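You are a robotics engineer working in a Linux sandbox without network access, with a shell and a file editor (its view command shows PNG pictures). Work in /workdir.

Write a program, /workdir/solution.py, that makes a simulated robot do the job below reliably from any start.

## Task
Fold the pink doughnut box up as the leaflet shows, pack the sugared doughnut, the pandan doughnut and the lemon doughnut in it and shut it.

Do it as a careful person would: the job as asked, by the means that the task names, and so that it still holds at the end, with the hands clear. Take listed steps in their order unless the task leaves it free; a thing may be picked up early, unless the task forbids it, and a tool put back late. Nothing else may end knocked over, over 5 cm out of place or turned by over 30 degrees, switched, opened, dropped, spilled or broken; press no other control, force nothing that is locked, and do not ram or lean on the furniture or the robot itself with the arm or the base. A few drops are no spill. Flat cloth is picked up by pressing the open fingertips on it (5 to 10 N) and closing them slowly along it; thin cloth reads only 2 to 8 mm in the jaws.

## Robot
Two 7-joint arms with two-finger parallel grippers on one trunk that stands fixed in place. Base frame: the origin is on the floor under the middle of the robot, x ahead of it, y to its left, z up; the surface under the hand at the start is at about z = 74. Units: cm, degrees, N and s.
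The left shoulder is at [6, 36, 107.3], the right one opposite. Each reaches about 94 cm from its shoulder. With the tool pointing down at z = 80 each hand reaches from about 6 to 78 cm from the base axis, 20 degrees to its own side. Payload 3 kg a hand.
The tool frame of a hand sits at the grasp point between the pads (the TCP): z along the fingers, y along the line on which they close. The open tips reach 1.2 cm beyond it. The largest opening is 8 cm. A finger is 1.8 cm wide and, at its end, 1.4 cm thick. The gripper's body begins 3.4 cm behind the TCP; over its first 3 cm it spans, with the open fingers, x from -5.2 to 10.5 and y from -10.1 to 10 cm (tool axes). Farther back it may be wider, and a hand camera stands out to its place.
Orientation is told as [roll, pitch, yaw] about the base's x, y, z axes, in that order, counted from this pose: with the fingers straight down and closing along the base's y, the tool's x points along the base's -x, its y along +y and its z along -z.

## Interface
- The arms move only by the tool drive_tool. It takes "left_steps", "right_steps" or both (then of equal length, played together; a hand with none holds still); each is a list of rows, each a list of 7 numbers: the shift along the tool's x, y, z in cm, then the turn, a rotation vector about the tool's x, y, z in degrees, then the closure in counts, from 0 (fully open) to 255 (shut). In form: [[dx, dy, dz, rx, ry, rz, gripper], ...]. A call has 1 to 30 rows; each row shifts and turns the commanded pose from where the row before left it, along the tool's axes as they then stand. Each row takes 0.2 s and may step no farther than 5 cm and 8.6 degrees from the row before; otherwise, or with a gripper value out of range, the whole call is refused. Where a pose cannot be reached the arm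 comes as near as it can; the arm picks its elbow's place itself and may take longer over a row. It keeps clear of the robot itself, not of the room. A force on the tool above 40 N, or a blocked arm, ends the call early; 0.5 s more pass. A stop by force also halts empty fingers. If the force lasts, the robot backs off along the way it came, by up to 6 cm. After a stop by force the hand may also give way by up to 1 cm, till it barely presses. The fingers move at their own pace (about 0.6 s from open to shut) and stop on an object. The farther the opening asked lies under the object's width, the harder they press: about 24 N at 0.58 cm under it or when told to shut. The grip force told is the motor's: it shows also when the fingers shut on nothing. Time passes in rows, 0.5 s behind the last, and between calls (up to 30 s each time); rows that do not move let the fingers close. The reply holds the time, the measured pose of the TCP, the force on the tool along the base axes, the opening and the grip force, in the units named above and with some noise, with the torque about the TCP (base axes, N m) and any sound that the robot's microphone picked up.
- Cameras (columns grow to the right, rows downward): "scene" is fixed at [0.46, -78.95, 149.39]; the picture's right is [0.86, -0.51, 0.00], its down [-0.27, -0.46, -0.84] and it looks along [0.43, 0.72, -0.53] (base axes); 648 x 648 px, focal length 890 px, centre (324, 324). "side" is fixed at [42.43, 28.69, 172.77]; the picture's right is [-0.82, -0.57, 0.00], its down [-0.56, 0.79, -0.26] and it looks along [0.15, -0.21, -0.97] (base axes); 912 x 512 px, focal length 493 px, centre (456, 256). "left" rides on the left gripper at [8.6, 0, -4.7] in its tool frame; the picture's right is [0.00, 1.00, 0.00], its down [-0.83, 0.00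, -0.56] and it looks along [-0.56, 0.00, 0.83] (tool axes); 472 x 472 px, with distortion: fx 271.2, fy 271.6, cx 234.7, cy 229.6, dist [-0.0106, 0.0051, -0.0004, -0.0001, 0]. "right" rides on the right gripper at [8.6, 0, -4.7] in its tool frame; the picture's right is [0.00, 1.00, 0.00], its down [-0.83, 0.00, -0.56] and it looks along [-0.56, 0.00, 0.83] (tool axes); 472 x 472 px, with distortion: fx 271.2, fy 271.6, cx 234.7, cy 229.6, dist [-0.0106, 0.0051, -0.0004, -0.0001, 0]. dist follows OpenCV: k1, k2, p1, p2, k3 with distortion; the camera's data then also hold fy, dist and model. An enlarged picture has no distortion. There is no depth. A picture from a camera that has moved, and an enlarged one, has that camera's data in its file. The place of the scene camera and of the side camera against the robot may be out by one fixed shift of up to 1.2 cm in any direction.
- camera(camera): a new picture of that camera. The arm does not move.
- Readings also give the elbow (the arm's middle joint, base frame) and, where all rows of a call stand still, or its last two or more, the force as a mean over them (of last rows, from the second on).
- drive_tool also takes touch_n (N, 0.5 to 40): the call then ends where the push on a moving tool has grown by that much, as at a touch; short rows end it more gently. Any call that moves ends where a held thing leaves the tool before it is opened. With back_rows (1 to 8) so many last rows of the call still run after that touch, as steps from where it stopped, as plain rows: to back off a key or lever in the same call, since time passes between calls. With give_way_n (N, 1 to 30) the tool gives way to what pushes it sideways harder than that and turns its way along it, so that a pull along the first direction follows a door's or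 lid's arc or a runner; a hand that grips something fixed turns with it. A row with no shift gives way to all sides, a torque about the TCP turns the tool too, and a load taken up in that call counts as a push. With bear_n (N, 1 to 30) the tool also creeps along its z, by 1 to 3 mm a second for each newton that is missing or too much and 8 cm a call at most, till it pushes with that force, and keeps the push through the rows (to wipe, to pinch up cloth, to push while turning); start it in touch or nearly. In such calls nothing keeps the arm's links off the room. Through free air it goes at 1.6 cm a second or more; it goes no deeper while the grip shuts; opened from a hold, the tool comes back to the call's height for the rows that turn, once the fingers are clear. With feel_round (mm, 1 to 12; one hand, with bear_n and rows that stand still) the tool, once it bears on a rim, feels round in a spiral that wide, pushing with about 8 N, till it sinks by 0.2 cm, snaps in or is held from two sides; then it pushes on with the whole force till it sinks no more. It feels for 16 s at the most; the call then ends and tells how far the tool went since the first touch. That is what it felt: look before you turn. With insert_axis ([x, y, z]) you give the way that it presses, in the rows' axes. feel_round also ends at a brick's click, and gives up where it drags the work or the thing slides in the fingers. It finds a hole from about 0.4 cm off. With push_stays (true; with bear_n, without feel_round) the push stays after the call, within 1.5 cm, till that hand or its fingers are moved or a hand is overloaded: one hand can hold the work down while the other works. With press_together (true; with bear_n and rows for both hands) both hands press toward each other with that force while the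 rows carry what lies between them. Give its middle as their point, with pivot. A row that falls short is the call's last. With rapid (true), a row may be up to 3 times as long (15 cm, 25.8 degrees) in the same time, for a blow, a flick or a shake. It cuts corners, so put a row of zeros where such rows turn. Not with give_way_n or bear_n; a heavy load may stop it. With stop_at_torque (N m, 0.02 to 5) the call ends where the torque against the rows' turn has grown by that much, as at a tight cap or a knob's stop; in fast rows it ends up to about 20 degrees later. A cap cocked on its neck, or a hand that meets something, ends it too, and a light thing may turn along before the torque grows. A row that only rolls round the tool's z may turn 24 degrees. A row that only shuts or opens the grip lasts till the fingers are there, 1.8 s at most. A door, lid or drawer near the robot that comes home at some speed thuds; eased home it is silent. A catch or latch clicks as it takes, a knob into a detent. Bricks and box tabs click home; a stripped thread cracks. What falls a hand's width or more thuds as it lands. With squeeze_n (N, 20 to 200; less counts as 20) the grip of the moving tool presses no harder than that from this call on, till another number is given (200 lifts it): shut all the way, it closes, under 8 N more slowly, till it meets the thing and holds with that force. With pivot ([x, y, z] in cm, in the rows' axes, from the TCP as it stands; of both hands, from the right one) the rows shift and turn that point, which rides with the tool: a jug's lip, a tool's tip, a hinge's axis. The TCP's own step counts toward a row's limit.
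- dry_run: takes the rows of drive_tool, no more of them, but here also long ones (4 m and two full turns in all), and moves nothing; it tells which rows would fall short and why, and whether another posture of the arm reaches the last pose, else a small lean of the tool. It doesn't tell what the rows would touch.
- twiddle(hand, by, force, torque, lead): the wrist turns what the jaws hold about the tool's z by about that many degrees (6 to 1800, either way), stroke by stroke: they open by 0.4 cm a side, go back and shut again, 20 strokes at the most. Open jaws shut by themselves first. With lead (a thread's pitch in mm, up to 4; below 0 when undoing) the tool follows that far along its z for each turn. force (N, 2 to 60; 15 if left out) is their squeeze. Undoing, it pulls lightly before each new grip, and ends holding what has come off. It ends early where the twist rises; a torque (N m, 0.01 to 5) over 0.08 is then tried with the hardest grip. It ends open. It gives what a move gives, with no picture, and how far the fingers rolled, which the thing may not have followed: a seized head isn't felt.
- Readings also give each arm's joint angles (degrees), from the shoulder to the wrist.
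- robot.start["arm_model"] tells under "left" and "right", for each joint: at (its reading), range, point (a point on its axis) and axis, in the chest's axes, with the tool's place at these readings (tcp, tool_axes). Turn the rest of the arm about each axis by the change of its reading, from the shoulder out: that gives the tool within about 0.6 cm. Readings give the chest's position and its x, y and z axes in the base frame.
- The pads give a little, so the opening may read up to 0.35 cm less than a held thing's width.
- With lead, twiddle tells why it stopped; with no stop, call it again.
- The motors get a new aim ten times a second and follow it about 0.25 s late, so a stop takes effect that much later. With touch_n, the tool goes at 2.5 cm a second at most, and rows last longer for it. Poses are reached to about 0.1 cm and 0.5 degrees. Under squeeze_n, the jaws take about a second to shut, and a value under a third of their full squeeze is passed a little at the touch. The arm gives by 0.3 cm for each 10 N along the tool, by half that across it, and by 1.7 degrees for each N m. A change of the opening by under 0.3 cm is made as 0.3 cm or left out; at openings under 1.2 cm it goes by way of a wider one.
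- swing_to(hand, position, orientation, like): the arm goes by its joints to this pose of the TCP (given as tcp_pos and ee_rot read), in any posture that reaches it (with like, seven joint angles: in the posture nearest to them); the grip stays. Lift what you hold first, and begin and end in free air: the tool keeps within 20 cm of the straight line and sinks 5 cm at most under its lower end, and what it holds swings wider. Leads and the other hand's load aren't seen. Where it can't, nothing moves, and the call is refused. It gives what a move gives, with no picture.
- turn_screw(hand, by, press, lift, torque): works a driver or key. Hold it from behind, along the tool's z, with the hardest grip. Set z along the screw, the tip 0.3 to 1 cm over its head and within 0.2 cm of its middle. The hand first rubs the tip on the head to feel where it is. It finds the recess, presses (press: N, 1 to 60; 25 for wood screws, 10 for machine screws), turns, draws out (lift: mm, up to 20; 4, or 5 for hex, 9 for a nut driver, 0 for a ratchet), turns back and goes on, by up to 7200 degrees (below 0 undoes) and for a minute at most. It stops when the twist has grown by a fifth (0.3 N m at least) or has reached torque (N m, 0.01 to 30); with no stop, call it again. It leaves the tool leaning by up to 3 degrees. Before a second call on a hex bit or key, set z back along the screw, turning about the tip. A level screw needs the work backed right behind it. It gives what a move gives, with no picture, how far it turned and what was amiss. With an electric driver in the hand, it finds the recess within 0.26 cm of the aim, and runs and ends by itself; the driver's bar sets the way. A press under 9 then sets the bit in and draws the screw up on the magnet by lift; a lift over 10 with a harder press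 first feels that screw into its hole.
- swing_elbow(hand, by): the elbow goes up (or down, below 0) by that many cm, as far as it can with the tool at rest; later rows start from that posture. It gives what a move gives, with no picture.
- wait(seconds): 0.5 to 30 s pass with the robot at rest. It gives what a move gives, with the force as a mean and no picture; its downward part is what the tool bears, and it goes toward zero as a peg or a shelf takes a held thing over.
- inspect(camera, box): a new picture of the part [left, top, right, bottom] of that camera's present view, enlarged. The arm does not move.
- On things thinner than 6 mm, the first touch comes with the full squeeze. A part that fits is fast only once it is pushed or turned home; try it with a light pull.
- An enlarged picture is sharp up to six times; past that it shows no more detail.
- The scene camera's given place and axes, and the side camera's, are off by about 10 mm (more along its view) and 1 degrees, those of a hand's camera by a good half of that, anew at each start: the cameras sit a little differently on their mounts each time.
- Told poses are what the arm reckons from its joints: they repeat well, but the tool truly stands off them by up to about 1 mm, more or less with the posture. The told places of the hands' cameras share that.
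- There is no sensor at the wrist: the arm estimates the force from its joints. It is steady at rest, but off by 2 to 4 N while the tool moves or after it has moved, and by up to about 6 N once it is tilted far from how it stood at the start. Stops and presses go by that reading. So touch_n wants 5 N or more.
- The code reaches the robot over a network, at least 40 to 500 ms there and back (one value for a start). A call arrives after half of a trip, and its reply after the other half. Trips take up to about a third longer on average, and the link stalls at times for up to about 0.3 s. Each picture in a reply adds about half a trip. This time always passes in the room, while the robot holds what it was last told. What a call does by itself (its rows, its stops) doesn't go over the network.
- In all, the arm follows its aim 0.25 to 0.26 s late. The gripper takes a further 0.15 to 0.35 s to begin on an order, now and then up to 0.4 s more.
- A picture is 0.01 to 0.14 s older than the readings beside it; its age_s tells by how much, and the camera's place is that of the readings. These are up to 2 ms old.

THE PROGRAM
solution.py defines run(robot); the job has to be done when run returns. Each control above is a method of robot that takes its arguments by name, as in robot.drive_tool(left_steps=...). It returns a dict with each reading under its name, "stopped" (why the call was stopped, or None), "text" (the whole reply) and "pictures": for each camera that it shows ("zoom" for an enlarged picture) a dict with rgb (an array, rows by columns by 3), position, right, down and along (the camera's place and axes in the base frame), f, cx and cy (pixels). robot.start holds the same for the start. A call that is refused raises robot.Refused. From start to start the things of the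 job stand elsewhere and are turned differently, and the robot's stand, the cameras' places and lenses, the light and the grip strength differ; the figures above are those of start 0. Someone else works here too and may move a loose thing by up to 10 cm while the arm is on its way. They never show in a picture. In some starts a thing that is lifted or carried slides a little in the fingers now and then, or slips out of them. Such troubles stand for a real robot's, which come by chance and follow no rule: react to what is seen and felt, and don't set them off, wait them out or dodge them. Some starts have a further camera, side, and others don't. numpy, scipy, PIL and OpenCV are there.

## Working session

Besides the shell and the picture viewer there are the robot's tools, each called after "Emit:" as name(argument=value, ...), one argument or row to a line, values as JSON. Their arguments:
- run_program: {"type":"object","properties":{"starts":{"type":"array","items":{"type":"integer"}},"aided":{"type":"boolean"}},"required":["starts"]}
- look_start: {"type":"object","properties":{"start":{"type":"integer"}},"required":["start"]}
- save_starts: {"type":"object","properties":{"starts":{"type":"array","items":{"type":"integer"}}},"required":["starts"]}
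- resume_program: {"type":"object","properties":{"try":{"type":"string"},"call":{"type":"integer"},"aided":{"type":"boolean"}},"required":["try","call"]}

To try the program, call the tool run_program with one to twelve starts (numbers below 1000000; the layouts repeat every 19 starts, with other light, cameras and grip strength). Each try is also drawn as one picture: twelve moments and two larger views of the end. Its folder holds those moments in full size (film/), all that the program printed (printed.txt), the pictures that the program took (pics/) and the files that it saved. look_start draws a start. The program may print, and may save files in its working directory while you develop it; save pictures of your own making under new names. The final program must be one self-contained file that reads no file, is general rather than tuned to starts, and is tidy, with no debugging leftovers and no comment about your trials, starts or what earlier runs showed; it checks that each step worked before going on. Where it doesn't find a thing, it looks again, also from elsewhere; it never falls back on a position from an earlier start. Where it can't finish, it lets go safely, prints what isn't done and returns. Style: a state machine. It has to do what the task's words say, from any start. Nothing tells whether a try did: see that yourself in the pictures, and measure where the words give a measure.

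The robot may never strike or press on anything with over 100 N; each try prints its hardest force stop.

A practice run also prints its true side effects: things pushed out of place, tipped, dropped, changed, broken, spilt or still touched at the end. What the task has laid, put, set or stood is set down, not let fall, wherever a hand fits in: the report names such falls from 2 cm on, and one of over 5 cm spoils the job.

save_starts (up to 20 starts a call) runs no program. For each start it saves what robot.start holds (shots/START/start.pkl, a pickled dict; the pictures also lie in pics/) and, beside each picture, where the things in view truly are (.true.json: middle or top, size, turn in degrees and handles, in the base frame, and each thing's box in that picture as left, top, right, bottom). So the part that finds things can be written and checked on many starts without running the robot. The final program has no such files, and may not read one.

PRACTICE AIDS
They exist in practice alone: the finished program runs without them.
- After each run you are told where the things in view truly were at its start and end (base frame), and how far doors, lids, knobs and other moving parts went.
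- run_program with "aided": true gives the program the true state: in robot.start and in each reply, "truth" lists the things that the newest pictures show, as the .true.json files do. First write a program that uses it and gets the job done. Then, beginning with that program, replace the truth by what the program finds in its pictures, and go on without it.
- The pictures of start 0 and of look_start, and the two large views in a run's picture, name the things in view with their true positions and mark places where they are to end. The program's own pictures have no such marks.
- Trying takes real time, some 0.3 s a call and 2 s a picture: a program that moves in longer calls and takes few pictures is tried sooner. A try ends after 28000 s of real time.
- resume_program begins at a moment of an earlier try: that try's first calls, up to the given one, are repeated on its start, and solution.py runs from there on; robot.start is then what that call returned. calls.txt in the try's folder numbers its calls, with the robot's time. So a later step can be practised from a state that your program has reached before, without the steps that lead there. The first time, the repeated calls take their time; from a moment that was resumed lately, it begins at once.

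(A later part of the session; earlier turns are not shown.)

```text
truly, parts that move: pink doughnut box left lid wing turns from 90 (shut) to 0 (open) degrees: 0 at the start, 0 to 0.1 on the way, 0.1 at the end; pink doughnut box left back ear turns from 90 (shut) to 0 (open) degrees: 0 at the start, -23.9 to 137.3 on the way, 82.7 at the end; pink doughnut box left outer wall turns from 90 (shut) to 0 (open) degrees: -0 at the start, -0 to 90.4 on the way, 50.2 at the end; pink doughnut box left wall top turns from 90 (shut) to 0 (open) degrees: 0 at the start, 0 to 71.8 on the way, 39.3 at the end; pink doughnut box left inner wall turns from 90 (shut) to 0 (open) degrees: 0 at the start, 0 to 122.1 on the way, 70.6 at the end; pink doughnut box lid turns from 90 (shut) to 0 (open) degrees: -0 at the start, -0 to 18.1 on the way, 4.9 at the end; pink doughnut box back wall turns from 90 (shut) to 0 (open) degrees: -0 at the start, -0 to 146.2 on the way, 85.3 at the end; pink doughnut box tuck flap turns from 90 (shut) to 0 (open) degrees: -0 at the start, -0 to 4.7 on the way, 0.5 at the end
side_wall left: the panel "left outer" stands at 52 degrees
side_wall left: stopped in row 6 (right hand): the force on the tool passed its limit at 46 N (the readings are from after the stop); the commanded pose is now the measured one
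side_wall left: stopped in row 6 (right hand): the force on the tool passed its limit at 44 N (the readings are from after the stop); the commanded pose is now the measured one
Not done: side_wall left and all that comes after it.

start 22: the program ran to its end; ended at 675 s after 262 calls; force stops 3, the hardest at 52 N; side effects: none; picture: runs/071_start22/film.png
truly, at the start (base frame, cm): pink doughnut box middle [46.8, 15.1, 74.1], turned -56.0 degrees; sugared doughnut middle [38.3, -23.2, 76.3], turned -63.0 degrees; pink doughnut box inside top [47.2, 15.3, 74.3], turned -56.0 degrees; pandan doughnut middle [46.1, -19.2, 76.3], turned -63.0 degrees; lemon doughnut middle [53.9, -15.2, 76.3], turned -63.0 degrees; pink doughnut box lid middle [61.4, 25.0, 74.1], turned to -0.0 degrees (shut 90.0, open 0.0); pink doughnut box tuck flap middle [68.4, 29.7, 74.1], turned to -0.0 degrees (shut 90.0, open 0.0); yellow t-shirt middle [72.0, -42.2, 77.6], its own corners (two of the hem, then the upper outer ends) [[80.0, -42.2, 74.2], [72.7, -43.3, 74.2], [67.3, -33.0, 74.1], [77.5, -50.5, 74.1]], the middle of its top edge [63.7, -40.9, 74.5], 19% lying open; pink doughnut box back wall middle [54.2, 20.1, 74.1], turned to -0.0 degrees (shut 90.0, open 0.0); pink doughnut box right lid wing middle [68.2, 15.0, 74.1], turned to 0.0 degrees (shut 90.0, open 0.0); pink doughnut box left lid wing middle [54.7, 35.0, 74.1], turned to 0.0 degrees (shut 90.0, open 0.0); pink doughnut box right back ear middle [61.4, 9.3, 74.1], turned to 0.0 degrees (shut 90.0, open 0.0); leaflet middle [88.6, 24.7, 87.3], turned -81.0 degrees; pink doughnut box left back ear middle [46.8, 30.8, 74.1], turned to 0.0 degrees (shut 90.0, open 0.0); serving board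 middle [46.1, -19.2, 74.6], turned -63.0 degrees; pink doughnut box right outer wall middle [54.8, 3.4, 74.1], turned to -0.0 degrees (shut 90.0, open 0.0)
truly, at the end (base frame, cm): pink doughnut box middle [49.7, 20.0, 74.1], turned -88.0 degrees; sugared doughnut middle [38.3, -23.2, 76.3], turned -63.0 degrees; pink doughnut box inside top [50.1, 20.0, 74.3], turned -88.0 degrees; pandan doughnut middle [46.1, -19.2, 76.3], turned -63.0 degrees; lemon doughnut middle [53.9, -15.2, 76.3], turned -63.0 degrees; pink doughnut box left lid wing middle [56.2, 32.3, 86.0], turned to 0.1 degrees (shut 90.0, open 0.0); pink doughnut box right lid wing middle [56.8, 8.1, 86.0], turned to 0.1 degrees (shut 90.0, open 0.0); pink doughnut box tuck flap middle [56.3, 20.2, 94.4], turned to 0.2 degrees (shut 90.0, open 0.0); pink doughnut box left inner wall middle [49.4, 32.9, 82.5], turned to -0.8 degrees (shut 90.0, open 0.0); pink doughnut box left wall top middle [49.3, 34.8, 79.5], turned to 72.2 degrees (shut 90.0, open 0.0); pink doughnut box lid middle [56.5, 20.2, 86.0], turned to 13.3 degrees (shut 90.0, open 0.0); pink doughnut box left back ear middle [53.3, 31.2, 77.7], turned to 77.3 degrees (shut 90.0, open 0.0); pink doughnut box right back ear middle [53.9, 9.3, 77.7], turned to 81.5 degrees (shut 90.0, open 0.0); pink doughnut box left outer wall middle [49.4, 32.9, 76.7], turned to 50.6 degrees (shut 90.0, open 0.0); pink doughnut box left front ear middle [46.1, 30.3, 77.4], turned to 91.5 degrees (shut 90.0, open 0.0); pink doughnut box right front ear middle [46.6, 9.6, 77.4], turned to 93.8 degrees (shut 90.0, open 0.0)
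truly, parts that move: pink doughnut box lid turns from 90 (shut) to 0 (open) degrees: -0 at the start, -0 to 28.5 on the way, 13.3 at the end; pink doughnut box tuck flap turns from 90 (shut) to 0 (open) degrees: -0 at the start, -0 to 4.6 on the way, 0.2 at the end; pink doughnut box back wall turns from 90 (shut) to 0 (open) degrees: -0 at the start, -0 to 145 on the way, 78.3 at the end; pink doughnut box right lid wing turns from 90 (shut) to 0 (open) degrees: 0 at the start, 0 to 0.2 on the way, 0.1 at the end; pink doughnut box left lid wing turns from 90 (shut) to 0 (open) degrees: 0 at the start, 0 to 0.3 on the way, 0.1 at the end; pink doughnut box right back ear turns from 90 (shut) to 0 (open) degrees: 0 at the start, -20.5 to 138 on the way, 81.5 at the end; pink doughnut box left back ear turns from 90 (shut) to 0 (open) degrees: 0 at the start, -20.5 to 129.4 on the way, 77.3 at the end; pink doughnut box right outer wall turns from 90 (shut) to 0 (open) degrees: -0 at the start, -0.3 to 0.3 on the way, 0.1 at the end
raise_front: the panel "front" stands at 1 degrees
side_wall left: the panel "left top" stands at 31 degrees
side_wall left: stopped in row 3 (left hand): the force on the tool passed its limit at 52 N (the readings are from after the stop); the commanded pose is now the measured one
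side_wall left: stopped in row 3 (left hand): the force on the tool passed its limit at 50 N (the readings are from after the stop); the commanded pose is now the measured one
Not done: side_wall left and all that comes after it.

start 27: the program ran to its end; ended at 416 s after 141 calls; force stops 2, the hardest at 40 N; side effects: none; picture: runs/071_start27/film.png
truly, at the start (base frame, cm): pink doughnut box middle [47.8, 19.6, 74.1], turned -115.0 degrees; sugared doughnut middle [36.5, -15.0, 76.3], turned -118.0 degrees; pink doughnut box inside top [48.2, 19.4, 74.3], turned -115.0 degrees; pandan doughnut middle [44.3, -19.1, 76.3], turned -118.0 degrees; lemon doughnut middle [52.1, -23.2, 76.3], turned -118.0 degrees; pink doughnut box back wall middle [56.0, 15.9, 74.1], turned to -0.0 degrees (shut 90.0, open 0.0); pink doughnut box right back ear middle [50.4, 4.1, 74.1], turned to 0.0 degrees (shut 90.0, open 0.0); pink doughnut box front wall middle [39.8, 23.3, 74.1], turned to 0.0 degrees (shut 90.0, open 0.0); pink doughnut box right outer wall middle [42.0, 6.7, 74.1], turned to -0.0 degrees (shut 90.0, open 0.0); pink doughnut box lid middle [63.9, 12.2, 74.1], turned to -0.0 degrees (shut 90.0, open 0.0); pink doughnut box left back ear middle [61.2, 27.7, 74.1], turned to 0.0 degrees (shut 90.0, open 0.0); pink doughnut box left outer wall middle [53.7, 32.4, 74.1], turned to -0.0 degrees (shut 90.0, open 0.0); pink doughnut box right wall top middle [40.5, 3.5, 74.1], turned to 0.0 degrees (shut 90.0, open 0.0); pink doughnut box right lid wing middle [58.9, 1.2, 74.1], turned to 0.0 degrees (shut 90.0, open 0.0); pink doughnut box right front ear middle [34.5, 11.4, 74.1], turned to -0.0 degrees (shut 90.0, open 0.0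); pink doughnut box left lid wing middle [68.9, 23.2, 74.1], turned to 0.0 degrees (shut 90.0, open 0.0)
truly, at the end (base frame, cm): pink doughnut box middle [37.7, 20.1, 74.1], turned -49.0 degrees; sugared doughnut middle [36.5, -15.0, 76.3], turned -118.0 degrees; pink doughnut box inside top [38.0, 20.3, 74.3], turned -49.0 degrees; pandan doughnut middle [44.3, -19.1, 76.3], turned -118.0 degrees; lemon doughnut middle [52.1, -23.2, 76.3], turned -118.0 degrees; pink doughnut box left lid wing middle [34.7, 33.6, 82.8], turned to -0.8 degrees (shut 90.0, open 0.0); pink doughnut box tuck flap middle [38.9, 21.1, 89.3], turned to -11.9 degrees (shut 90.0, open 0.0); pink doughnut box lid middle [42.7, 24.5, 82.7], turned to 88.4 degrees (shut 90.0, open 0.0); pink doughnut box left back ear middle [35.0, 35.1, 76.3], turned to 0.1 degrees (shut 90.0, open 0.0); pink doughnut box right front ear middle [40.3, 5.0, 76.2], turned to -0.6 degrees (shut 90.0, open 0.0); pink doughnut box right lid wing middle [50.7, 15.4, 82.8], turned to -0.8 degrees (shut 90.0, open 0.0); pink doughnut box back wall middle [43.7, 25.4, 76.4], turned to 43.5 degrees (shut 90.0, open 0.0); pink doughnut box front wall middle [31.6, 14.7, 76.3], turned to 40.8 degrees (shut 90.0, open 0.0); pink doughnut box left outer wall middle [28.4, 30.7, 74.2], turned to 0.1 degrees (shut 90.0, open 0.0); pink doughnut box left wall top middle [26.0, 33.3, 74.2], turned to -0.1 degrees (shut 90.0, open 0.0); pink doughnut box right outer wall middle [47.0, 9.5, 74.2], turned to 0.1 degrees (shut 90.0, open 0.0)
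truly, parts that move: pink doughnut box back wall turns from 90 (shut) to 0 (open) degrees: -0 at the start, -0 to 78.9 on the way, 43.5 at the end; pink doughnut box right back ear turns from 90 (shut) to 0 (open) degrees: 0 at the start, 0 to 0.1 on the way, 0.1 at the end; pink doughnut box front wall turns from 90 (shut) to 0 (open) degrees: 0 at the start, 0 to 142.9 on the way, 40.8 at the end; pink doughnut box right outer wall turns from 90 (shut) to 0 (open) degrees: -0 at the start, -0.3 to 0.1 on the way, 0.1 at the end; pink doughnut box lid turns from 90 (shut) to 0 (open) degrees: -0 at the start, -0 to 139.8 on the way, 88.4 at the end; pink doughnut box left back ear turns from 90 (shut) to 0 (open) degrees: 0 at the start, 0 to 0.1 on the way, 0.1 at the end; pink doughnut box left outer wall turns from 90 (shut) to 0 (open) degrees: -0 at the start, -0 to 0.2 on the way, 0.1 at the end; pink doughnut box right wall top turns from 90 (shut) to 0 (open) degrees: 0 at the start, -0.6 to 0 on the way, -0.6 at the end
back_wall: stopped in row 24 (left hand): the force on the tool passed its limit at 40 N (the readings are from after the stop); the commanded pose is now the measured one
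back_wall: the panel "back" stands at 44 degrees
back_wall: the panel "back" stands at 44 degrees
Not done: back_wall and all that comes after it.
```

```bash
cd /workdir; for r in 12 10; do echo == $r; n=$(grep -m1 "roll_flap" runs/071_start$r/log.txt | cut -d' ' -f1); ./w 071_start$r $((n+1)) $((n+62)) 160 | grep -vE "work_wall t[0-9]+ *$" | head -52; done
```

```text
== 12
181 roll_flap t556 L(-28.1,-0.7,6.2)F(1,1,-2)w7.9 
182 roll_flap t561 L(-17.1,-0.5,11.3)F(-0,0,-1)w7.9 LbackE=86 Linner=5 Louter=80 Ltop=10
183 roll_flap t564 L(-10.9,-0.9,7.2)F(1,0,1)w7.9 LbackE=97 Linner=45 Louter=90 Ltop=65
184 roll_flap t566 L(-9.1,-1.0,7.1)F(-1,1,-0)w4.1 LbackE=92 Linner=47 Louter=88
185 work_wall t569 L(-9.2,-0.8,4.0)F(-0,1,1)w3.6 Linner=93 Ltop=54
187 work_wall t572 L(-9.6,-0.7,4.0)F(2,-1,5)w2.7 LbackE=89 Linner=106 Ltop=51
189 work_wall t575 L(-10.1,-0.8,4.0)F(1,-1,3)w1.8 back=79 Linner=115
191 work_wall t578 L(-10.5,-0.8,3.9)F(3,-1,-1)w0.9 Linner=123 Louter=90 Ltop=56
193 work_wall t581 L(-10.4,-0.7,3.9)F(4,-1,-3)w1.1 Ltop=54
194 work_wall t582  Ltop=56
195 work_wall t583 L(-10.4,-0.7,3.9)F(-0,-5,20)w1.0 back=81 Linner=121
196 work_wall t584  Ltop=59
197 work_wall t587 L(-10.4,-0.7,3.9)F(4,-1,-0)w2.2 Linner=114 Ltop=55
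199 work_wall t589 L(-10.0,-0.8,4.0)F(3,-1,-2)w2.7 Linner=106
201 work_wall t592 L(-9.1,-0.7,4.0)F(-0,0,-2)w3.8 Linner=99 Ltop=48
203 let_go t595 R(5.5,-5.7,4.9)F(1,-0,-1)w3.5 front=85 Louter=88
204 let_go t596 R(5.5,-5.6,10.8)F(1,-0,-0)w3.5 
205 prop_back t600 R(12.5,9.3,14.2)F(2,-1,-1)w8.0 
206 prop_back t603 R(12.5,0.1,14.3)F(-0,-1,-2)w8.0 box(0.3,-0.6,0.2)y-3 back=90
207 prop_back t608  box(0.3,-0.6,0.1)y-3 
208 work_wall t609 L(-9.1,-0.7,4.0)F(2,1,-3)w3.8 box(0.3,-0.6,0.1)y-3 
209 work_wall t610  box(0.3,-0.6,0.1)y-3 
210 work_wall t612 L(-9.6,-0.7,4.0)F(4,1,2)w2.5 box(0.4,-1.0,0.5)y-5t2 Linner=112
211 work_wall t613  box(0.4,-1.0,0.5)y-5t2 
212 work_wall t614 L(-10.1,-0.7,3.9)F(3,1,-2)w1.4 box(0.2,-0.6,0.2)y-3 Linner=120 Ltop=55
213 work_wall t615  box(0.2,-0.6,0.2)y-3 
214 work_wall t616 L(-10.5,-0.7,4.0)F(2,-2,-4)w0.9 box(0.1,-0.3,0.2)y-2t1 Louter=90 Ltop=58 Rwing=4
215 work_wall t618  box(0.1,-0.3,0.2)y-1t1 
216 work_wall t619 L(-10.4,-0.8,4.0)F(2,-0,-4)w1.0 box(0.1,-0.5,0.2)y-3 Rwing=2
217 work_wall t620  box(0.1,-0.5,0.2)y-3t1 
218 work_wall t622 L(-10.4,-0.7,3.9)F(1,-5,19)w1.0 box(0.1,-0.5,0.2)y-3 Linner=117 Ltop=62
219 work_wall t623  box(0.1,-0.5,0.2)y-3 
220 work_wall t625 L(-10.5,-0.6,3.9)F(2,0,-1)w2.3 box(-0.1,-0.5,0.1)y-3 Linner=111 Ltop=57
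221 work_wall t626  box(-0.1,-0.5,0.1)y-3 
222 work_wall t627 L(-10.0,-0.8,4.0)F(1,0,-4)w2.6 box(-0.2,-0.5,0.2)y-3 Linner=103
223 work_wall t628  box(-0.2,-0.5,0.2)y-3 
224 work_wall t630 L(-9.1,-0.8,4.0)F(0,0,-2)w3.8 box(0.3,-0.5,0.1)y-3 Linner=99 Louter=87 Ltop=49
225 work_wall t631  box(0.3,-0.5,0.1)y-3 
226 work_wall t632 L(-9.1,-0.8,4.0)F(0,0,-2)w3.8 box(0.3,-0.5,0.1)y-3 
227 work_wall t633  box(0.3,-0.5,0.1)y-3 
228 work_wall t634 L(-9.6,-0.7,3.9)F(2,-2,4)w2.6 box(0.3,-0.8,0.5)y-5t2 Linner=108 Ltop=53
229 work_wall t636  box(0.3,-0.8,0.5)y-5t2 
230 work_wall t637 L(-10.2,-0.7,3.9)F(1,-2,-1)w1.4 box(0.2,-0.6,0.1)y-3 Linner=118 Louter=90 Ltop=56
   ! 230 stopped in row 2 (left hand): the held thing left the tool
231 work_wall t638 L(-10.1,-0.8,3.9)F(0,-2,-2)w1.4 R(12.6,0.1,14.3)F(0,-1,-1)w8.0 box(0.2,-0.6,0.1)y-3 
232 work_wall t640  box(0.2,-0.6,0.1)y-3 
233 work_wall t641 L(-10.3,-0.8,4.0)F(0,-2,-2)w0.9 box(0.2,-0.4,0.2)y-2 Linner=121 Ltop=59 Rwing=4
234 work_wall t642  box(0.2,-0.4,0.2)y-2 
235 work_wall t644 L(-10.4,-0.8,4.0)F(1,-0,-2)w1.0 box(0.1,-0.5,0.2)y-3 Rwing=2
236 work_wall t645  box(0.1,-0.5,0.2)y-3t1 
237 work_wall t646 L(-10.4,-0.7,3.8)F(-1,-3,18)w1.0 box(0.1,-0.5,0.2)y-3 Linner=112 Ltop=68
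238 work_wall t647  box(0.1,-0.5,0.2)y-3 
== 10
170 roll_flap t595 L(-28.1,-0.6,6.2)F(-4,1,4)w7.9 
171 roll_flap t600 L(-17.1,-0.4,11.3)F(1,-1,0)w7.9 LbackE=87 Linner=4 Louter=83 Ltop=5
172 roll_flap t604 L(-10.9,-0.8,7.1)F(1,1,4)w7.9 LbackE=97 Linner=56 Louter=90 Ltop=56
173 roll_flap t606 L(-9.0,-0.8,7.0)F(0,0,2)w4.2 LbackE=94
174 work_wall t609 L(-9.1,-0.6,4.5)F(2,0,11)w3.9 Linner=100 Ltop=42
175 work_wall t610  LbackE=90 Linner=104 Ltop=40
176 work_wall t612 L(-9.5,-0.5,4.3)F(6,-1,12)w3.2 Linner=112
178 work_wall t616 L(-9.8,-0.5,4.3)F(9,-0,9)w2.5 back=74 Linner=116
180 work_wall t619 L(-10.1,-0.6,4.2)F(11,-2,7)w2.3 Ltop=44
182 leave_wall t624 L(-23.9,-2.8,13.9)F(1,-0,1)w3.0 back=77 LfrontE=92 Linner=69 Louter=51 Ltop=30
183 post t629 L(-21.0,0.0,35.0)F(2,0,0)w8.0 
184 settle* t631 L(-21.0,0.0,34.9)F(2,1,1)w8.0 
PRINT side_wall left: the panel "left outer" stands at 51 degrees
186 withdraw t634 R(5.5,-5.8,4.9)F(1,-1,2)w3.5 front=86
187 withdraw t636 R(8.2,-5.8,12.2)F(-1,-1,4)w3.5 
188 withdraw t638 L(-20.9,0.0,34.9)F(0,0,0)w8.0 
189 withdraw t640 R(21.0,-0.1,35.0)F(-1,-0,0)w8.0 LbackE=77
192 approach t645 R(5.6,-7.5,10.6)F(-2,0,3)w7.0 
195 pinch_front t650 R(5.7,-5.7,5.0)F(-2,-0,4)w0.3 front=90
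196 pinch_front t652 R(5.7,-5.6,5.0)F(1,-2,11)w0.3 
198 roll_flap t657 L(-17.9,-0.8,10.5)F(2,1,2)w8.0 
199 roll_flap t659 L(-16.3,-0.7,7.9)F(1,1,1)w8.0 Linner=74
200 roll_flap t662 L(-10.9,-0.8,7.2)F(-1,-0,3)w8.0 Louter=46 Ltop=36
201 roll_flap t664 L(-9.2,-0.8,7.9)F(-7,-1,20)w4.4 back=79 LbackE=122 LfrontE=96 Linner=24 Louter=62 Ltop=87
202 work_wall t666 L(-9.4,-0.7,7.9)F(-6,-7,18)w5.2 LbackE=88 LfrontE=94 Linner=50 Louter=53 Ltop=64
   ! 202 stopped in row 3 (left hand): the force on the tool passed its limit at 48 N 
PRINT side_wall left: stopped in row 3 (left hand): the force on the tool passed its limit at 48 N 
203 withdraw t668 L(-9.3,-0.7,8.0)F(-1,-2,11)w3.9 LbackE=103 Louter=59
204 withdraw t669 L(-9.0,-1.9,15.7)F(1,-0,1)w3.7 LbackE=78 Linner=52 Louter=51 Ltop=46
205 withdraw t671 R(5.7,-5.6,5.0)F(-0,-0,4)w3.5 front=86
206 withdraw t673 R(8.4,-5.6,12.5)F(-2,-1,2)w3.5 
207 withdraw t677 L(-21.0,0.0,34.8)F(1,-1,0)w8.0 
208 settle* t680 L(-21.0,0.1,34.8)F(1,-1,0)w8.0 
209 withdraw t683 R(21.0,-0.0,35.0)F(-3,0,1)w8.0 
210 settle* t685 R(20.9,-0.1,35.0)F(-4,0,0)w8.0 
213 approach t689 R(5.6,-7.4,10.6)F(-2,-2,3)w7.0 
216 pinch_front t694 R(5.5,-5.6,5.0)F(-0,-2,2)w0.3 front=90
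217 pinch_front t695 R(5.5,-5.5,5.0)F(1,-3,8)w0.3 
219 roll_flap t701 L(-18.0,-0.8,10.4)F(2,-0,0)w8.0 
220 roll_flap t702 L(-16.4,-0.8,7.8)F(1,1,0)w8.0 Linner=58
221 roll_flap t705 L(-11.0,-1.0,7.2)F(-0,0,4)w8.0 Louter=47 Ltop=52
222 roll_flap t708 L(-9.3,-0.9,7.6)F(-8,-3,22)w4.6 LbackE=109 Linner=-17 Louter=62 Ltop=120
223 work_wall t709 L(-9.4,-0.8,7.8)F(-1,-6,13)w4.5 LbackE=87 Linner=6 Louter=54 Ltop=101
   ! 223 stopped in row 3 (left hand): the force on the tool passed its limit at 50 N 
PRINT side_wall left: stopped in row 3 (left hand): the force on the tool passed its limit at 50 N 
224 withdraw t711 L(-9.4,-0.8,8.0)F(-1,-3,13)w3.8 LbackE=95 Linner=9 Louter=57 Ltop=98
225 withdraw t713 L(-9.1,-1.9,15.5)F(2,-0,-0)w3.8 LbackE=77 Linner=16 Louter=51 Ltop=64
226 withdraw t714 R(5.6,-5.6,4.8)F(-0,-2,1)w3.5 front=86
227 withdraw t716 R(8.3,-5.6,12.4)F(-2,0,3)w3.5 
228 withdraw t720 L(-21.2,-0.1,34.6)F(1,1,-0)w8.0 
229 settle* t723 L(-21.2,-0.1,34.6)F(0,-1,1)w8.0 
230 withdraw t726 R(21.0,-0.1,35.0)F(-1,-1,-0)w8.0 
```

```bash
cd /workdir; f() { ./w 071_start$1 $2 $3 150 | grep -vE "work_wall t[0-9]+ *(box[^ ]*)? *$" | sed 's/work_wall/ww/'; }; n=$(grep -m1 "roll_flap" runs/071_start2/log.txt | cut -d' ' -f1); echo == 2; f 2 $((n+3)) $((n+42)); n=$(grep "roll_flap" runs/071_start2/log.txt | tail -1 | cut -d' ' -f1); echo; f 2 $((n-1)) $((n+16)); echo == 14; n=$(grep -m1 "click" runs/071_start14/log.txt | awk '{print $2}'); f 14 $((n-18)) $((n+6))
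```

```text
== 2
193 roll_flap t595 L(-10.8,-0.9,7.2)F(-1,3,1)w8.0 LbackE=96 Linner=41 Louter=90 Ltop=69
194 roll_flap t597 L(-8.9,-1.0,7.1)F(-2,-0,2)w4.2 
195 ww t600 L(-9.0,-0.7,4.2)F(-2,1,3)w3.8 LbackE=94 Linner=83 Ltop=62
197 ww t602 L(-9.6,-0.7,4.0)F(-1,-1,4)w2.6 LbackE=92 Linner=98 Ltop=60
199 ww t605 L(-10.0,-0.7,3.9)F(0,1,-1)w1.7 LbackE=89 LfrontE=90 Linner=110
200 ww t606  back=80 Ltop=58
201 ww t607 L(-10.4,-0.8,4.0)F(-2,0,-1)w0.9 Linner=120
203 ww t610 L(-10.4,-0.7,4.0)F(-3,-0,-0)w0.9 
205 ww t613 L(-10.4,-0.7,3.9)F(-4,-7,22)w1.0 Linner=117 Ltop=61
206 ww t614  Linner=115 Ltop=64
207 ww t616 L(-10.4,-0.7,3.9)F(-3,-1,2)w2.2 Linner=109
209 ww t619 L(-9.9,-0.8,4.0)F(-2,-0,-0)w2.7 Linner=102 Ltop=60
211 ww t621 L(-9.0,-0.7,4.0)F(-2,0,-0)w3.8 Linner=95 Ltop=51
213 let_go t624 R(5.5,-5.6,4.9)F(-1,1,1)w3.5 front=85
214 let_go t626 R(5.5,-5.7,10.7)F(0,2,-1)w3.5 
215 prop_back t628 R(12.6,9.1,14.2)F(0,-0,-0)w8.0 
216 prop_back t632 R(12.6,0.0,14.2)F(1,1,2)w8.0 box(0.3,-0.4,0.2)y-3 back=91 Linner=98 Louter=87
217 prop_back t636  box(0.3,-0.4,0.1)y-3 
218 ww t637 L(-9.0,-0.7,4.0)F(-1,1,0)w3.8 box(0.3,-0.4,0.1)y-3 
220 ww t640 L(-9.5,-0.8,4.0)F(1,0,5)w2.6 box(0.4,-0.5,0.3)y-3t1 Linner=106 Ltop=54
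222 ww t643 L(-10.1,-0.8,4.0)F(-1,0,0)w1.4 box(0.3,-0.4,0.1)y-3 Linner=116 Louter=90 Ltop=58
   ! 222 stopped in row 2 (left hand): the held thing left the tool
223 ww t644 L(-10.0,-0.8,4.0)F(-1,1,0)w1.4 R(12.6,0.1,14.2)F(1,1,2)w8.0 box(0.3,-0.4,0.1)y-3 
225 ww t647 L(-10.4,-0.8,3.9)F(-0,-0,-1)w0.9 box(0.1,-0.3,0.2)y-2t1 Ltop=65 Rwing=3
227 ww t650 L(-10.4,-0.8,4.0)F(-1,1,-2)w1.0 box(0.1,-0.4,0.2)y-2 Linner=119 Ltop=61
229 ww t652 L(-10.4,-0.7,3.7)F(-2,-5,18)w1.0 box(0.1,-0.4,0.2)y-2 Linner=100 Ltop=80
   ! 229 heard: click, click
230 ww t654  box(0.1,-0.4,0.2)y-2 front=88
231 ww t656 L(-10.5,-0.7,3.7)F(-0,1,0)w2.2 box(0.1,-0.3,0.1)y-3 

269 roll_flap t742 R(10.8,-1.1,7.2)F(1,-0,1)w8.0 RbackE=89 Rinner=10 Router=89 Rtop=95
270 roll_flap t744 R(8.9,-1.1,7.2)F(3,-1,1)w4.1 RfrontE=91 Rinner=8 Rtop=97
271 ww t747 R(9.0,-0.8,4.3)F(3,1,6)w3.9 Rinner=42 Rtop=100
273 ww t749 R(9.7,-0.9,3.9)F(-0,0,0)w2.5 Rinner=60
   ! 273 stopped in row 2 (right hand): the held thing left the tool
274 ww t750 L(-5.6,-5.6,5.0)F(-4,-2,6)w0.3 R(9.7,-0.7,3.9)F(2,0,3)w2.5 
276 ww t753 R(10.1,-0.8,3.9)F(-1,2,-1)w2.0 Rinner=78 Rtop=86
278 ww t756 R(10.6,-0.7,4.2)F(3,1,2)w0.9 Rinner=110 Rtop=70
280 ww t760 R(10.6,-0.7,4.2)F(1,1,-1)w0.9 Rinner=108 Rtop=73
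282 ww t762 R(10.5,-0.6,4.1)F(12,-3,21)w0.9 
284 ww t766 R(10.5,-0.6,4.1)F(0,1,-1)w2.2 Rinner=102 Rtop=78
286 ww t768 R(10.0,-0.7,4.0)F(1,-0,-2)w2.6 Rinner=96 Rtop=83
   ! 286 heard: click, click
== 14
1 survey t2 L(33.1,28.0,112.0)F(0,0,-1)w8.0 R(33.0,-8.0,112.0)F(2,1,-2)w8.0 box(47.8,14.0,74.1)y-30 
4 survey t5 L(-14.9,14.9,24.9)F(-1,-1,-2)w8.0 R(1.1,-12.9,24.9)F(-0,1,-2)w8.0 
```

```bash
cd /workdir; n=$(grep -m1 -B3 "PRINT side_wall" runs/071_start17/log.txt | grep -E "^[0-9]" | tail -1 | cut -d' ' -f1); ./w 071_start17 $n $((n+16)) 170; echo == 11; ./w 071_start11 48 56 200 J; echo == 4; grep -B4 -m1 "PRINT turn" runs/071_start4/log.txt | cut -c1-260; echo == 7; grep -B3 -E "PRINT (square|side)" runs/071_start7/log.txt | cut -c1-260 | head -14; echo == 2; grep -B3 -m1 "PRINT" runs/071_start2/log.txt | cut -c1-260; echo == 27; ./w 071_start27 66 84 170
```

```text
239 settle* t675 R(21.0,0.1,35.0)F(2,-2,1)w8.0 box(-12.0,-11.6,5.7)y3t82 
PRINT side_wall left: the panel "left outer" stands at 52 degrees
242 withdraw t678 L(-21.0,1.1,35.0)F(1,0,0)w8.0 box(0.0,0.0,5.7)y0t82 
243 withdraw t680 R(21.0,-1.1,35.0)F(2,-2,1)w8.0 box(0.0,0.0,5.7)y0t82 
246 approach t684 R(5.4,-7.6,10.8)F(3,-2,1)w7.0 box(0.0,0.0,5.7)y0t82 
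249 pinch_front t687 R(5.4,-6.6,8.3)F(3,-4,1)w7.0 box(0.1,0.2,5.8)y0t84 front=89 Louter=51
   ! 249 stopped in row 6 (right hand): the force on the tool passed its limit at 46 N 
PRINT side_wall left: stopped in row 6 (right hand): the force on the tool passed its limit at 46 N 
250 withdraw t688 R(5.3,-6.8,8.4)F(1,-4,2)w5.0 box(0.1,0.2,5.8)y0t83 
251 withdraw t690 R(8.1,-7.4,15.7)F(1,-3,-0)w5.0 box(0.1,0.1,5.8)y0t83 front=86
252 withdraw t692 L(-21.0,1.0,35.1)F(0,0,-1)w8.0 box(0.1,0.1,5.8)y0t83 
253 withdraw t694 R(20.9,-0.8,34.8)F(2,-1,2)w8.0 box(0.1,0.1,5.8)y0t83 
== 11
48 crease_front t136 R(2.9,-9.5,10.5)F(-2,2,-0)w0.0J(21,51,30,93,-19,19,-23) box(0.3,0.7,0.2)y2 
49 front_wall t138 R(18.1,-30.0,22.0)F(-1,-0,0)w0.0J(8,33,25,92,-16,59,-38) box(0.3,0.7,0.2)y2 
50 post t142 L(-5.1,20.5,35.0)F(-0,-1,1)w8.0J(2,-6,-19,122,-2,63,-106) R(5.1,-20.4,35.0)F(-1,-1,0)w8.0J(17,26,32,84,-14,74,-40) box(0.3,0.6,0.2)y2 
53 hold t147 L(0.1,-11.0,25.4)F(0,1,1)w7.0J(108,-26,-86,131,-31,56,29) 
   ! 53 stopped in row 12 (left hand): the force on the tool passed its limit at 40 N 
PRINT turn_blank: stopped in row 12 (left hand): the force on the tool passed its limit at 40 N 
54 withdraw t148 L(0.1,-11.0,25.4)F(0,0,2)w7.0J(107,-26,-86,131,-32,56,29) 
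55 withdraw t150 L(-0.3,-10.1,29.6)F(1,1,1)w7.0J(101,-24,-77,127,-31,64,29) 
   ! 55 stopped in row 4 (right hand): the force on the tool passed its limit at 52 N 
56 withdraw t152 L(-4.4,20.4,34.6)F(1,-2,2)w8.0J(80,-57,-75,116,-53,88,-70) 
== 4
89 turn_blank/tow t209 L(-6.6,-9.8,4.2)F(-0,1,-3)w0.3J(20,8,-5,172,-38,-1,8) box(-9.0,-4.7,0.2)y26 
90 turn_blank/tow/release t210 L(-0.2,-5.7,4.2)F(1,-0,-2)w3.5J(16,8,-0,172,-36,-1,6) box(-0.1,-0.1,0.2)y0 front=86
91 turn_blank/tow/release t212 L(-0.1,-5.7,5.7)F(3,0,-2)w3.5J(-10,4,27,174,-28,3,-0) box(-0.1,-0.1,0.2)y0 
   ! 91 left hand out of reach, approached as far as the arm can: row 1 (row 1: joint 4 at its end (1 is at the shoulder); short by 1.5 cm and 0.0 degrees)
PRINT turn_blank: a pose is out of reach
== 7
126 square_blank/tow/hold t315 R(-0.1,-5.8,4.2)F(0,-1,0)w0.2J(50,65,26,64,-29,57,-58) box(-0.1,-0.2,0.2)y0 
128 square_blank/tow t318 R(3.8,-0.1,4.2)F(2,1,-0)w0.2J(57,83,19,26,-20,72,-33) box(7.3,4.4,0.1)y-37 back=82
   ! 128 right hand out of reach, approached as far as the arm can: row 11 (row 11: the arm is stretched; short by 1.1 cm and 5.0 degrees)
PRINT square_blank: a pose is out of reach
--
234 side_wall/let_go t603 R(5.4,-5.8,4.8)F(0,-1,2)w3.6J(39,57,23,84,-15,26,-28) box(0.1,-0.1,0.1)y0 front=86
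235 side_wall/let_go t604 R(5.4,-5.8,4.9)F(-0,-0,1)w3.6J(39,57,23,84,-15,26,-28) box(0.1,-0.1,0.1)y0 
   ! 235 right hand out of reach, approached as far as the arm can: row 1 (row 1: the arm would meet the other arm; short by 2.7 cm and 0.0 degrees)
PRINT side_wall left: a pose is out of reach
--
273 side_wall/let_go t659 R(5.5,-5.6,5.0)F(1,-1,1)w3.5J(35,54,25,91,-18,23,-26) box(0.1,0.1,0.1)y0 front=86 Louter=88
274 side_wall/let_go t660 R(5.5,-5.6,5.0)F(1,-1,0)w3.5J(35,54,25,91,-18,23,-26) box(0.1,0.1,0.1)y0 
   ! 274 right hand out of reach, approached as far as the arm can: row 1 (row 1: the arm would meet the other arm; short by 2.7 cm and 0.0 degrees)
PRINT side_wall left: a pose is out of reach
== 2
43 front_wall/crease_front t73 R(3.0,-14.9,2.8)F(1,2,0)w0.0J(-21,-74,119,146,99,34,13) box(0.0,0.0,0.2)y0 
44 front_wall/crease_front t77 R(2.9,-8.5,6.1)F(2,-6,-1)w0.0J(-22,-97,108,144,106,60,8) box(0.1,0.2,0.8)y1t7 back=7 front=61
   ! 44 right hand out of reach, approached as far as the arm can: row 15 (row 15: the arm would meet the robot's body; short by 0.4 cm and 1.0 degrees)
PRINT front_wall: a pose is out of reach
== 27
66 release t167 L(0.1,-5.6,4.1)F(0,-1,0)w3.5 box(0.3,0.1,0.2)y0 front=85
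67 release t168 L(0.1,-5.6,10.2)F(1,0,-2)w3.5 box(0.3,0.1,0.2)y0 
68 release t170 L(-14.8,14.8,35.0)F(0,-1,-1)w8.0 box(0.3,0.1,0.2)y0 
69 release* t173 L(-14.8,14.9,35.0)F(-0,-2,0)w8.0 box(0.3,0.1,0.2)y0 
72 approach t176 R(19.8,0.1,5.9)F(-0,1,3)w8.0 
74 press t177 R(19.7,-0.0,2.5)F(-2,1,2)w8.0 
75 press t178 R(19.7,0.1,1.7)F(-4,-2,11)w8.0 
76 press t179 R(19.7,0.1,1.7)F(-5,-3,17)w8.0 
77 press t180 R(19.7,0.1,1.7)F(-5,-5,20)w8.0 
78 fold_back t183 L(4.4,31.3,3.8)F(-1,-2,-1)w0.0 
79 walk t185 L(4.4,31.3,1.7)F(0,-1,0)w0.0 
80 walk t186 L(4.3,31.3,1.2)F(-3,-2,4)w0.0 
81 walk t188 L(4.4,31.3,1.4)F(-0,-0,-2)w0.0 
82 walk t189 L(4.4,30.8,1.3)F(1,-0,-2)w0.0 
83 walk t190 L(4.3,30.4,1.2)F(1,0,-1)w0.0 
84 walk t191 L(4.3,30.3,1.3)F(1,0,-2)w0.0 
```

```bash
cd /workdir; for r in 22 7 12; do echo == $r; n=$(grep -m1 "lift_front" runs/071_start$r/log.txt | cut -d' ' -f1); ./w 071_start$r $((n-3)) $((n+16)) 150 | sed 's/raise_front.//' ; done
```

```text
== 22
15 press t16 L(0.3,7.1,1.8)F(-2,-1,23)w8.0 
16 press t17 L(0.3,7.1,1.8)F(-2,-2,25)w8.0 
17 at_front t20 R(13.7,-17.0,11.0)F(-1,1,0)w0.0 
18 lift_front t21 R(3.12,-14.36,3.71)F(-1,-1,0)w0.0 
19 walk t23 R(3.19,-14.48,1.66)F(-0,-0,0)w0.0 
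20 walk t25 R(3.18,-14.45,1.25)F(3,-3,9)w0.0 
21 walk t26 R(3.19,-14.42,1.37)F(-1,-1,1)w0.0 
22 walk t27 R(3.19,-13.95,1.30)F(0,-2,-1)w0.0 
23 walk t29 R(3.19,-13.54,1.25)F(-0,0,0)w0.0 
24 walk t29 R(3.13,-13.42,1.29)F(0,-0,0)w0.0 
25 walk t30 R(3.18,-13.27,1.30)F(-1,2,-1)w0.0 
26 walk t31 R(3.11,-13.11,1.32)F(-1,1,0)w0.0 
27 walk t32 R(3.12,-13.07,1.30)F(-2,-3,2)w0.0 
28 walk t33 R(3.14,-13.05,1.31)F(-1,-6,2)w0.0 
29 walk t34 R(3.14,-12.95,1.29)F(-1,-8,4)w0.0 
30 walk t36 R(2.75,-12.83,1.50)F(3,-9,2)w0.0 front=5
31 lift_front t38 R(2.94,-12.74,1.61)F(-1,-0,0)w0.0 box(0.0,0.6,0.1)y1 front=1
   ! 31 stopped in row 5 (left hand): the force on the tool passed its limit at 40 N 
32 lift_front t42 L(0.31,7.35,1.78)F(-1,7,25)w8.0 R(3.03,-9.38,5.40)F(1,-2,1)w0.0 box(0.1,0.5,0.1)y1 
33 lift_front t44 R(2.97,-15.04,2.95)F(1,-0,-0)w0.0 box(0.1,0.5,0.1)y1 
34 t47 R(24.1,-13.8,21.9)F(0,-0,-0)w0.0 box(0.1,0.5,0.1)y1 
== 7
14 press t13 L(0.3,7.2,1.8)F(-2,-5,20)w8.0 
15 press t14 L(0.3,7.2,1.8)F(-3,-7,26)w8.0 
16 at_front t18 R(14.0,-16.0,11.0)F(0,-0,1)w0.0 
17 lift_front t19 R(3.12,-14.30,3.79)F(0,0,1)w0.0 
18 walk t22 R(3.23,-14.35,1.65)F(-0,-0,2)w0.0 
19 walk t24 R(3.14,-14.39,1.31)F(3,-3,8)w0.0 
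20 walk t25 R(3.09,-14.39,1.44)F(1,-0,0)w0.0 
21 walk t26 R(3.20,-13.87,1.38)F(1,-1,2)w0.0 
22 walk t27 R(3.18,-13.44,1.36)F(0,-1,1)w0.0 
23 walk t28 R(3.17,-13.32,1.30)F(0,-2,1)w0.0 
24 walk t29 R(3.12,-13.15,1.36)F(1,-2,1)w0.0 
25 walk t30 R(3.16,-13.13,1.34)F(0,-5,1)w0.0 
26 walk t30 R(3.17,-13.04,1.34)F(1,-7,2)w0.0 
27 walk t33 R(2.71,-12.92,1.53)F(3,-5,-0)w0.0 front=4
28 lift_front t35 R(2.88,-12.88,1.72)F(-1,-1,1)w0.0 box(0.1,0.6,0.2)y2 front=1
   ! 28 stopped in row 7 (left hand): the force on the tool passed its limit at 40 N 
29 lift_front t38 L(0.28,7.56,1.75)F(-1,7,25)w8.0 R(3.17,-9.61,5.42)F(0,-2,-0)w0.0 box(0.1,0.6,0.1)y2 
30 lift_front t41 R(3.11,-15.03,2.84)F(0,1,1)w0.0 box(0.1,0.6,0.1)y2 
31 t43 R(24.2,-12.0,22.0)F(0,-1,0)w0.0 box(0.1,0.6,0.1)y2 
32 post t47 L(-19.5,8.0,34.9)F(2,1,1)w8.0 R(19.6,-8.2,35.0)F(3,-0,0)w8.0 box(0.1,0.5,0.2)y2 
PRINT  the panel "front" stands at 1 degrees
== 12
14 press t16 L(0.4,6.9,1.8)F(1,-4,16)w8.0 
15 press t17 L(0.4,6.9,1.8)F(2,-6,22)w8.0 
16 at_front t23 R(14.0,-12.2,11.1)F(-0,0,0)w0.0 
17 lift_front t24 R(3.00,-14.34,3.78)F(1,2,0)w0.0 
18 walk t26 R(3.03,-14.28,1.71)F(1,1,1)w0.0 
19 walk t28 R(3.00,-14.33,1.19)F(-0,1,4)w0.0 
20 walk t29 R(2.99,-14.32,1.32)F(0,1,1)w0.0 
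21 walk t31 R(3.01,-13.86,1.24)F(1,-0,1)w0.0 
22 walk t32 R(3.00,-13.51,1.25)F(1,1,0)w0.0 
23 walk t34 R(3.05,-13.31,1.28)F(1,0,-1)w0.0 
24 walk t34 R(3.03,-13.20,1.24)F(1,2,0)w0.0 
25 walk t35 R(3.06,-13.10,1.24)F(4,-0,0)w0.0 
26 walk t36 R(3.08,-13.05,1.28)F(2,-2,0)w0.0 
27 walk t37 R(3.04,-12.98,1.28)F(1,-4,-1)w0.0 
28 walk t38 R(3.00,-12.86,1.25)F(0,0,0)w0.0 
   ! 28 stopped in row 1 (left hand): the force on the tool passed its limit at 40 N 
29 walk t40 L(0.25,7.11,1.74)F(2,-4,23)w8.0 R(3.10,-12.80,1.31)F(-1,-2,1)w0.0 box(-0.1,0.3,0.1)y0 
30 walk t41 R(3.15,-12.73,1.30)F(-1,-4,0)w0.0 box(-0.1,0.4,0.1)y0 
31 walk t42 R(3.20,-12.69,1.35)F(2,-4,1)w0.0 box(-0.1,0.4,0.1)y1 
32 walk t43 R(3.21,-12.64,1.35)F(1,-5,-0)w0.0 box(-0.1,0.4,0.1)y1 
33 walk t44 R(3.25,-12.57,1.31)F(0,-7,1)w0.0 box(-0.1,0.4,0.1)y1 
```

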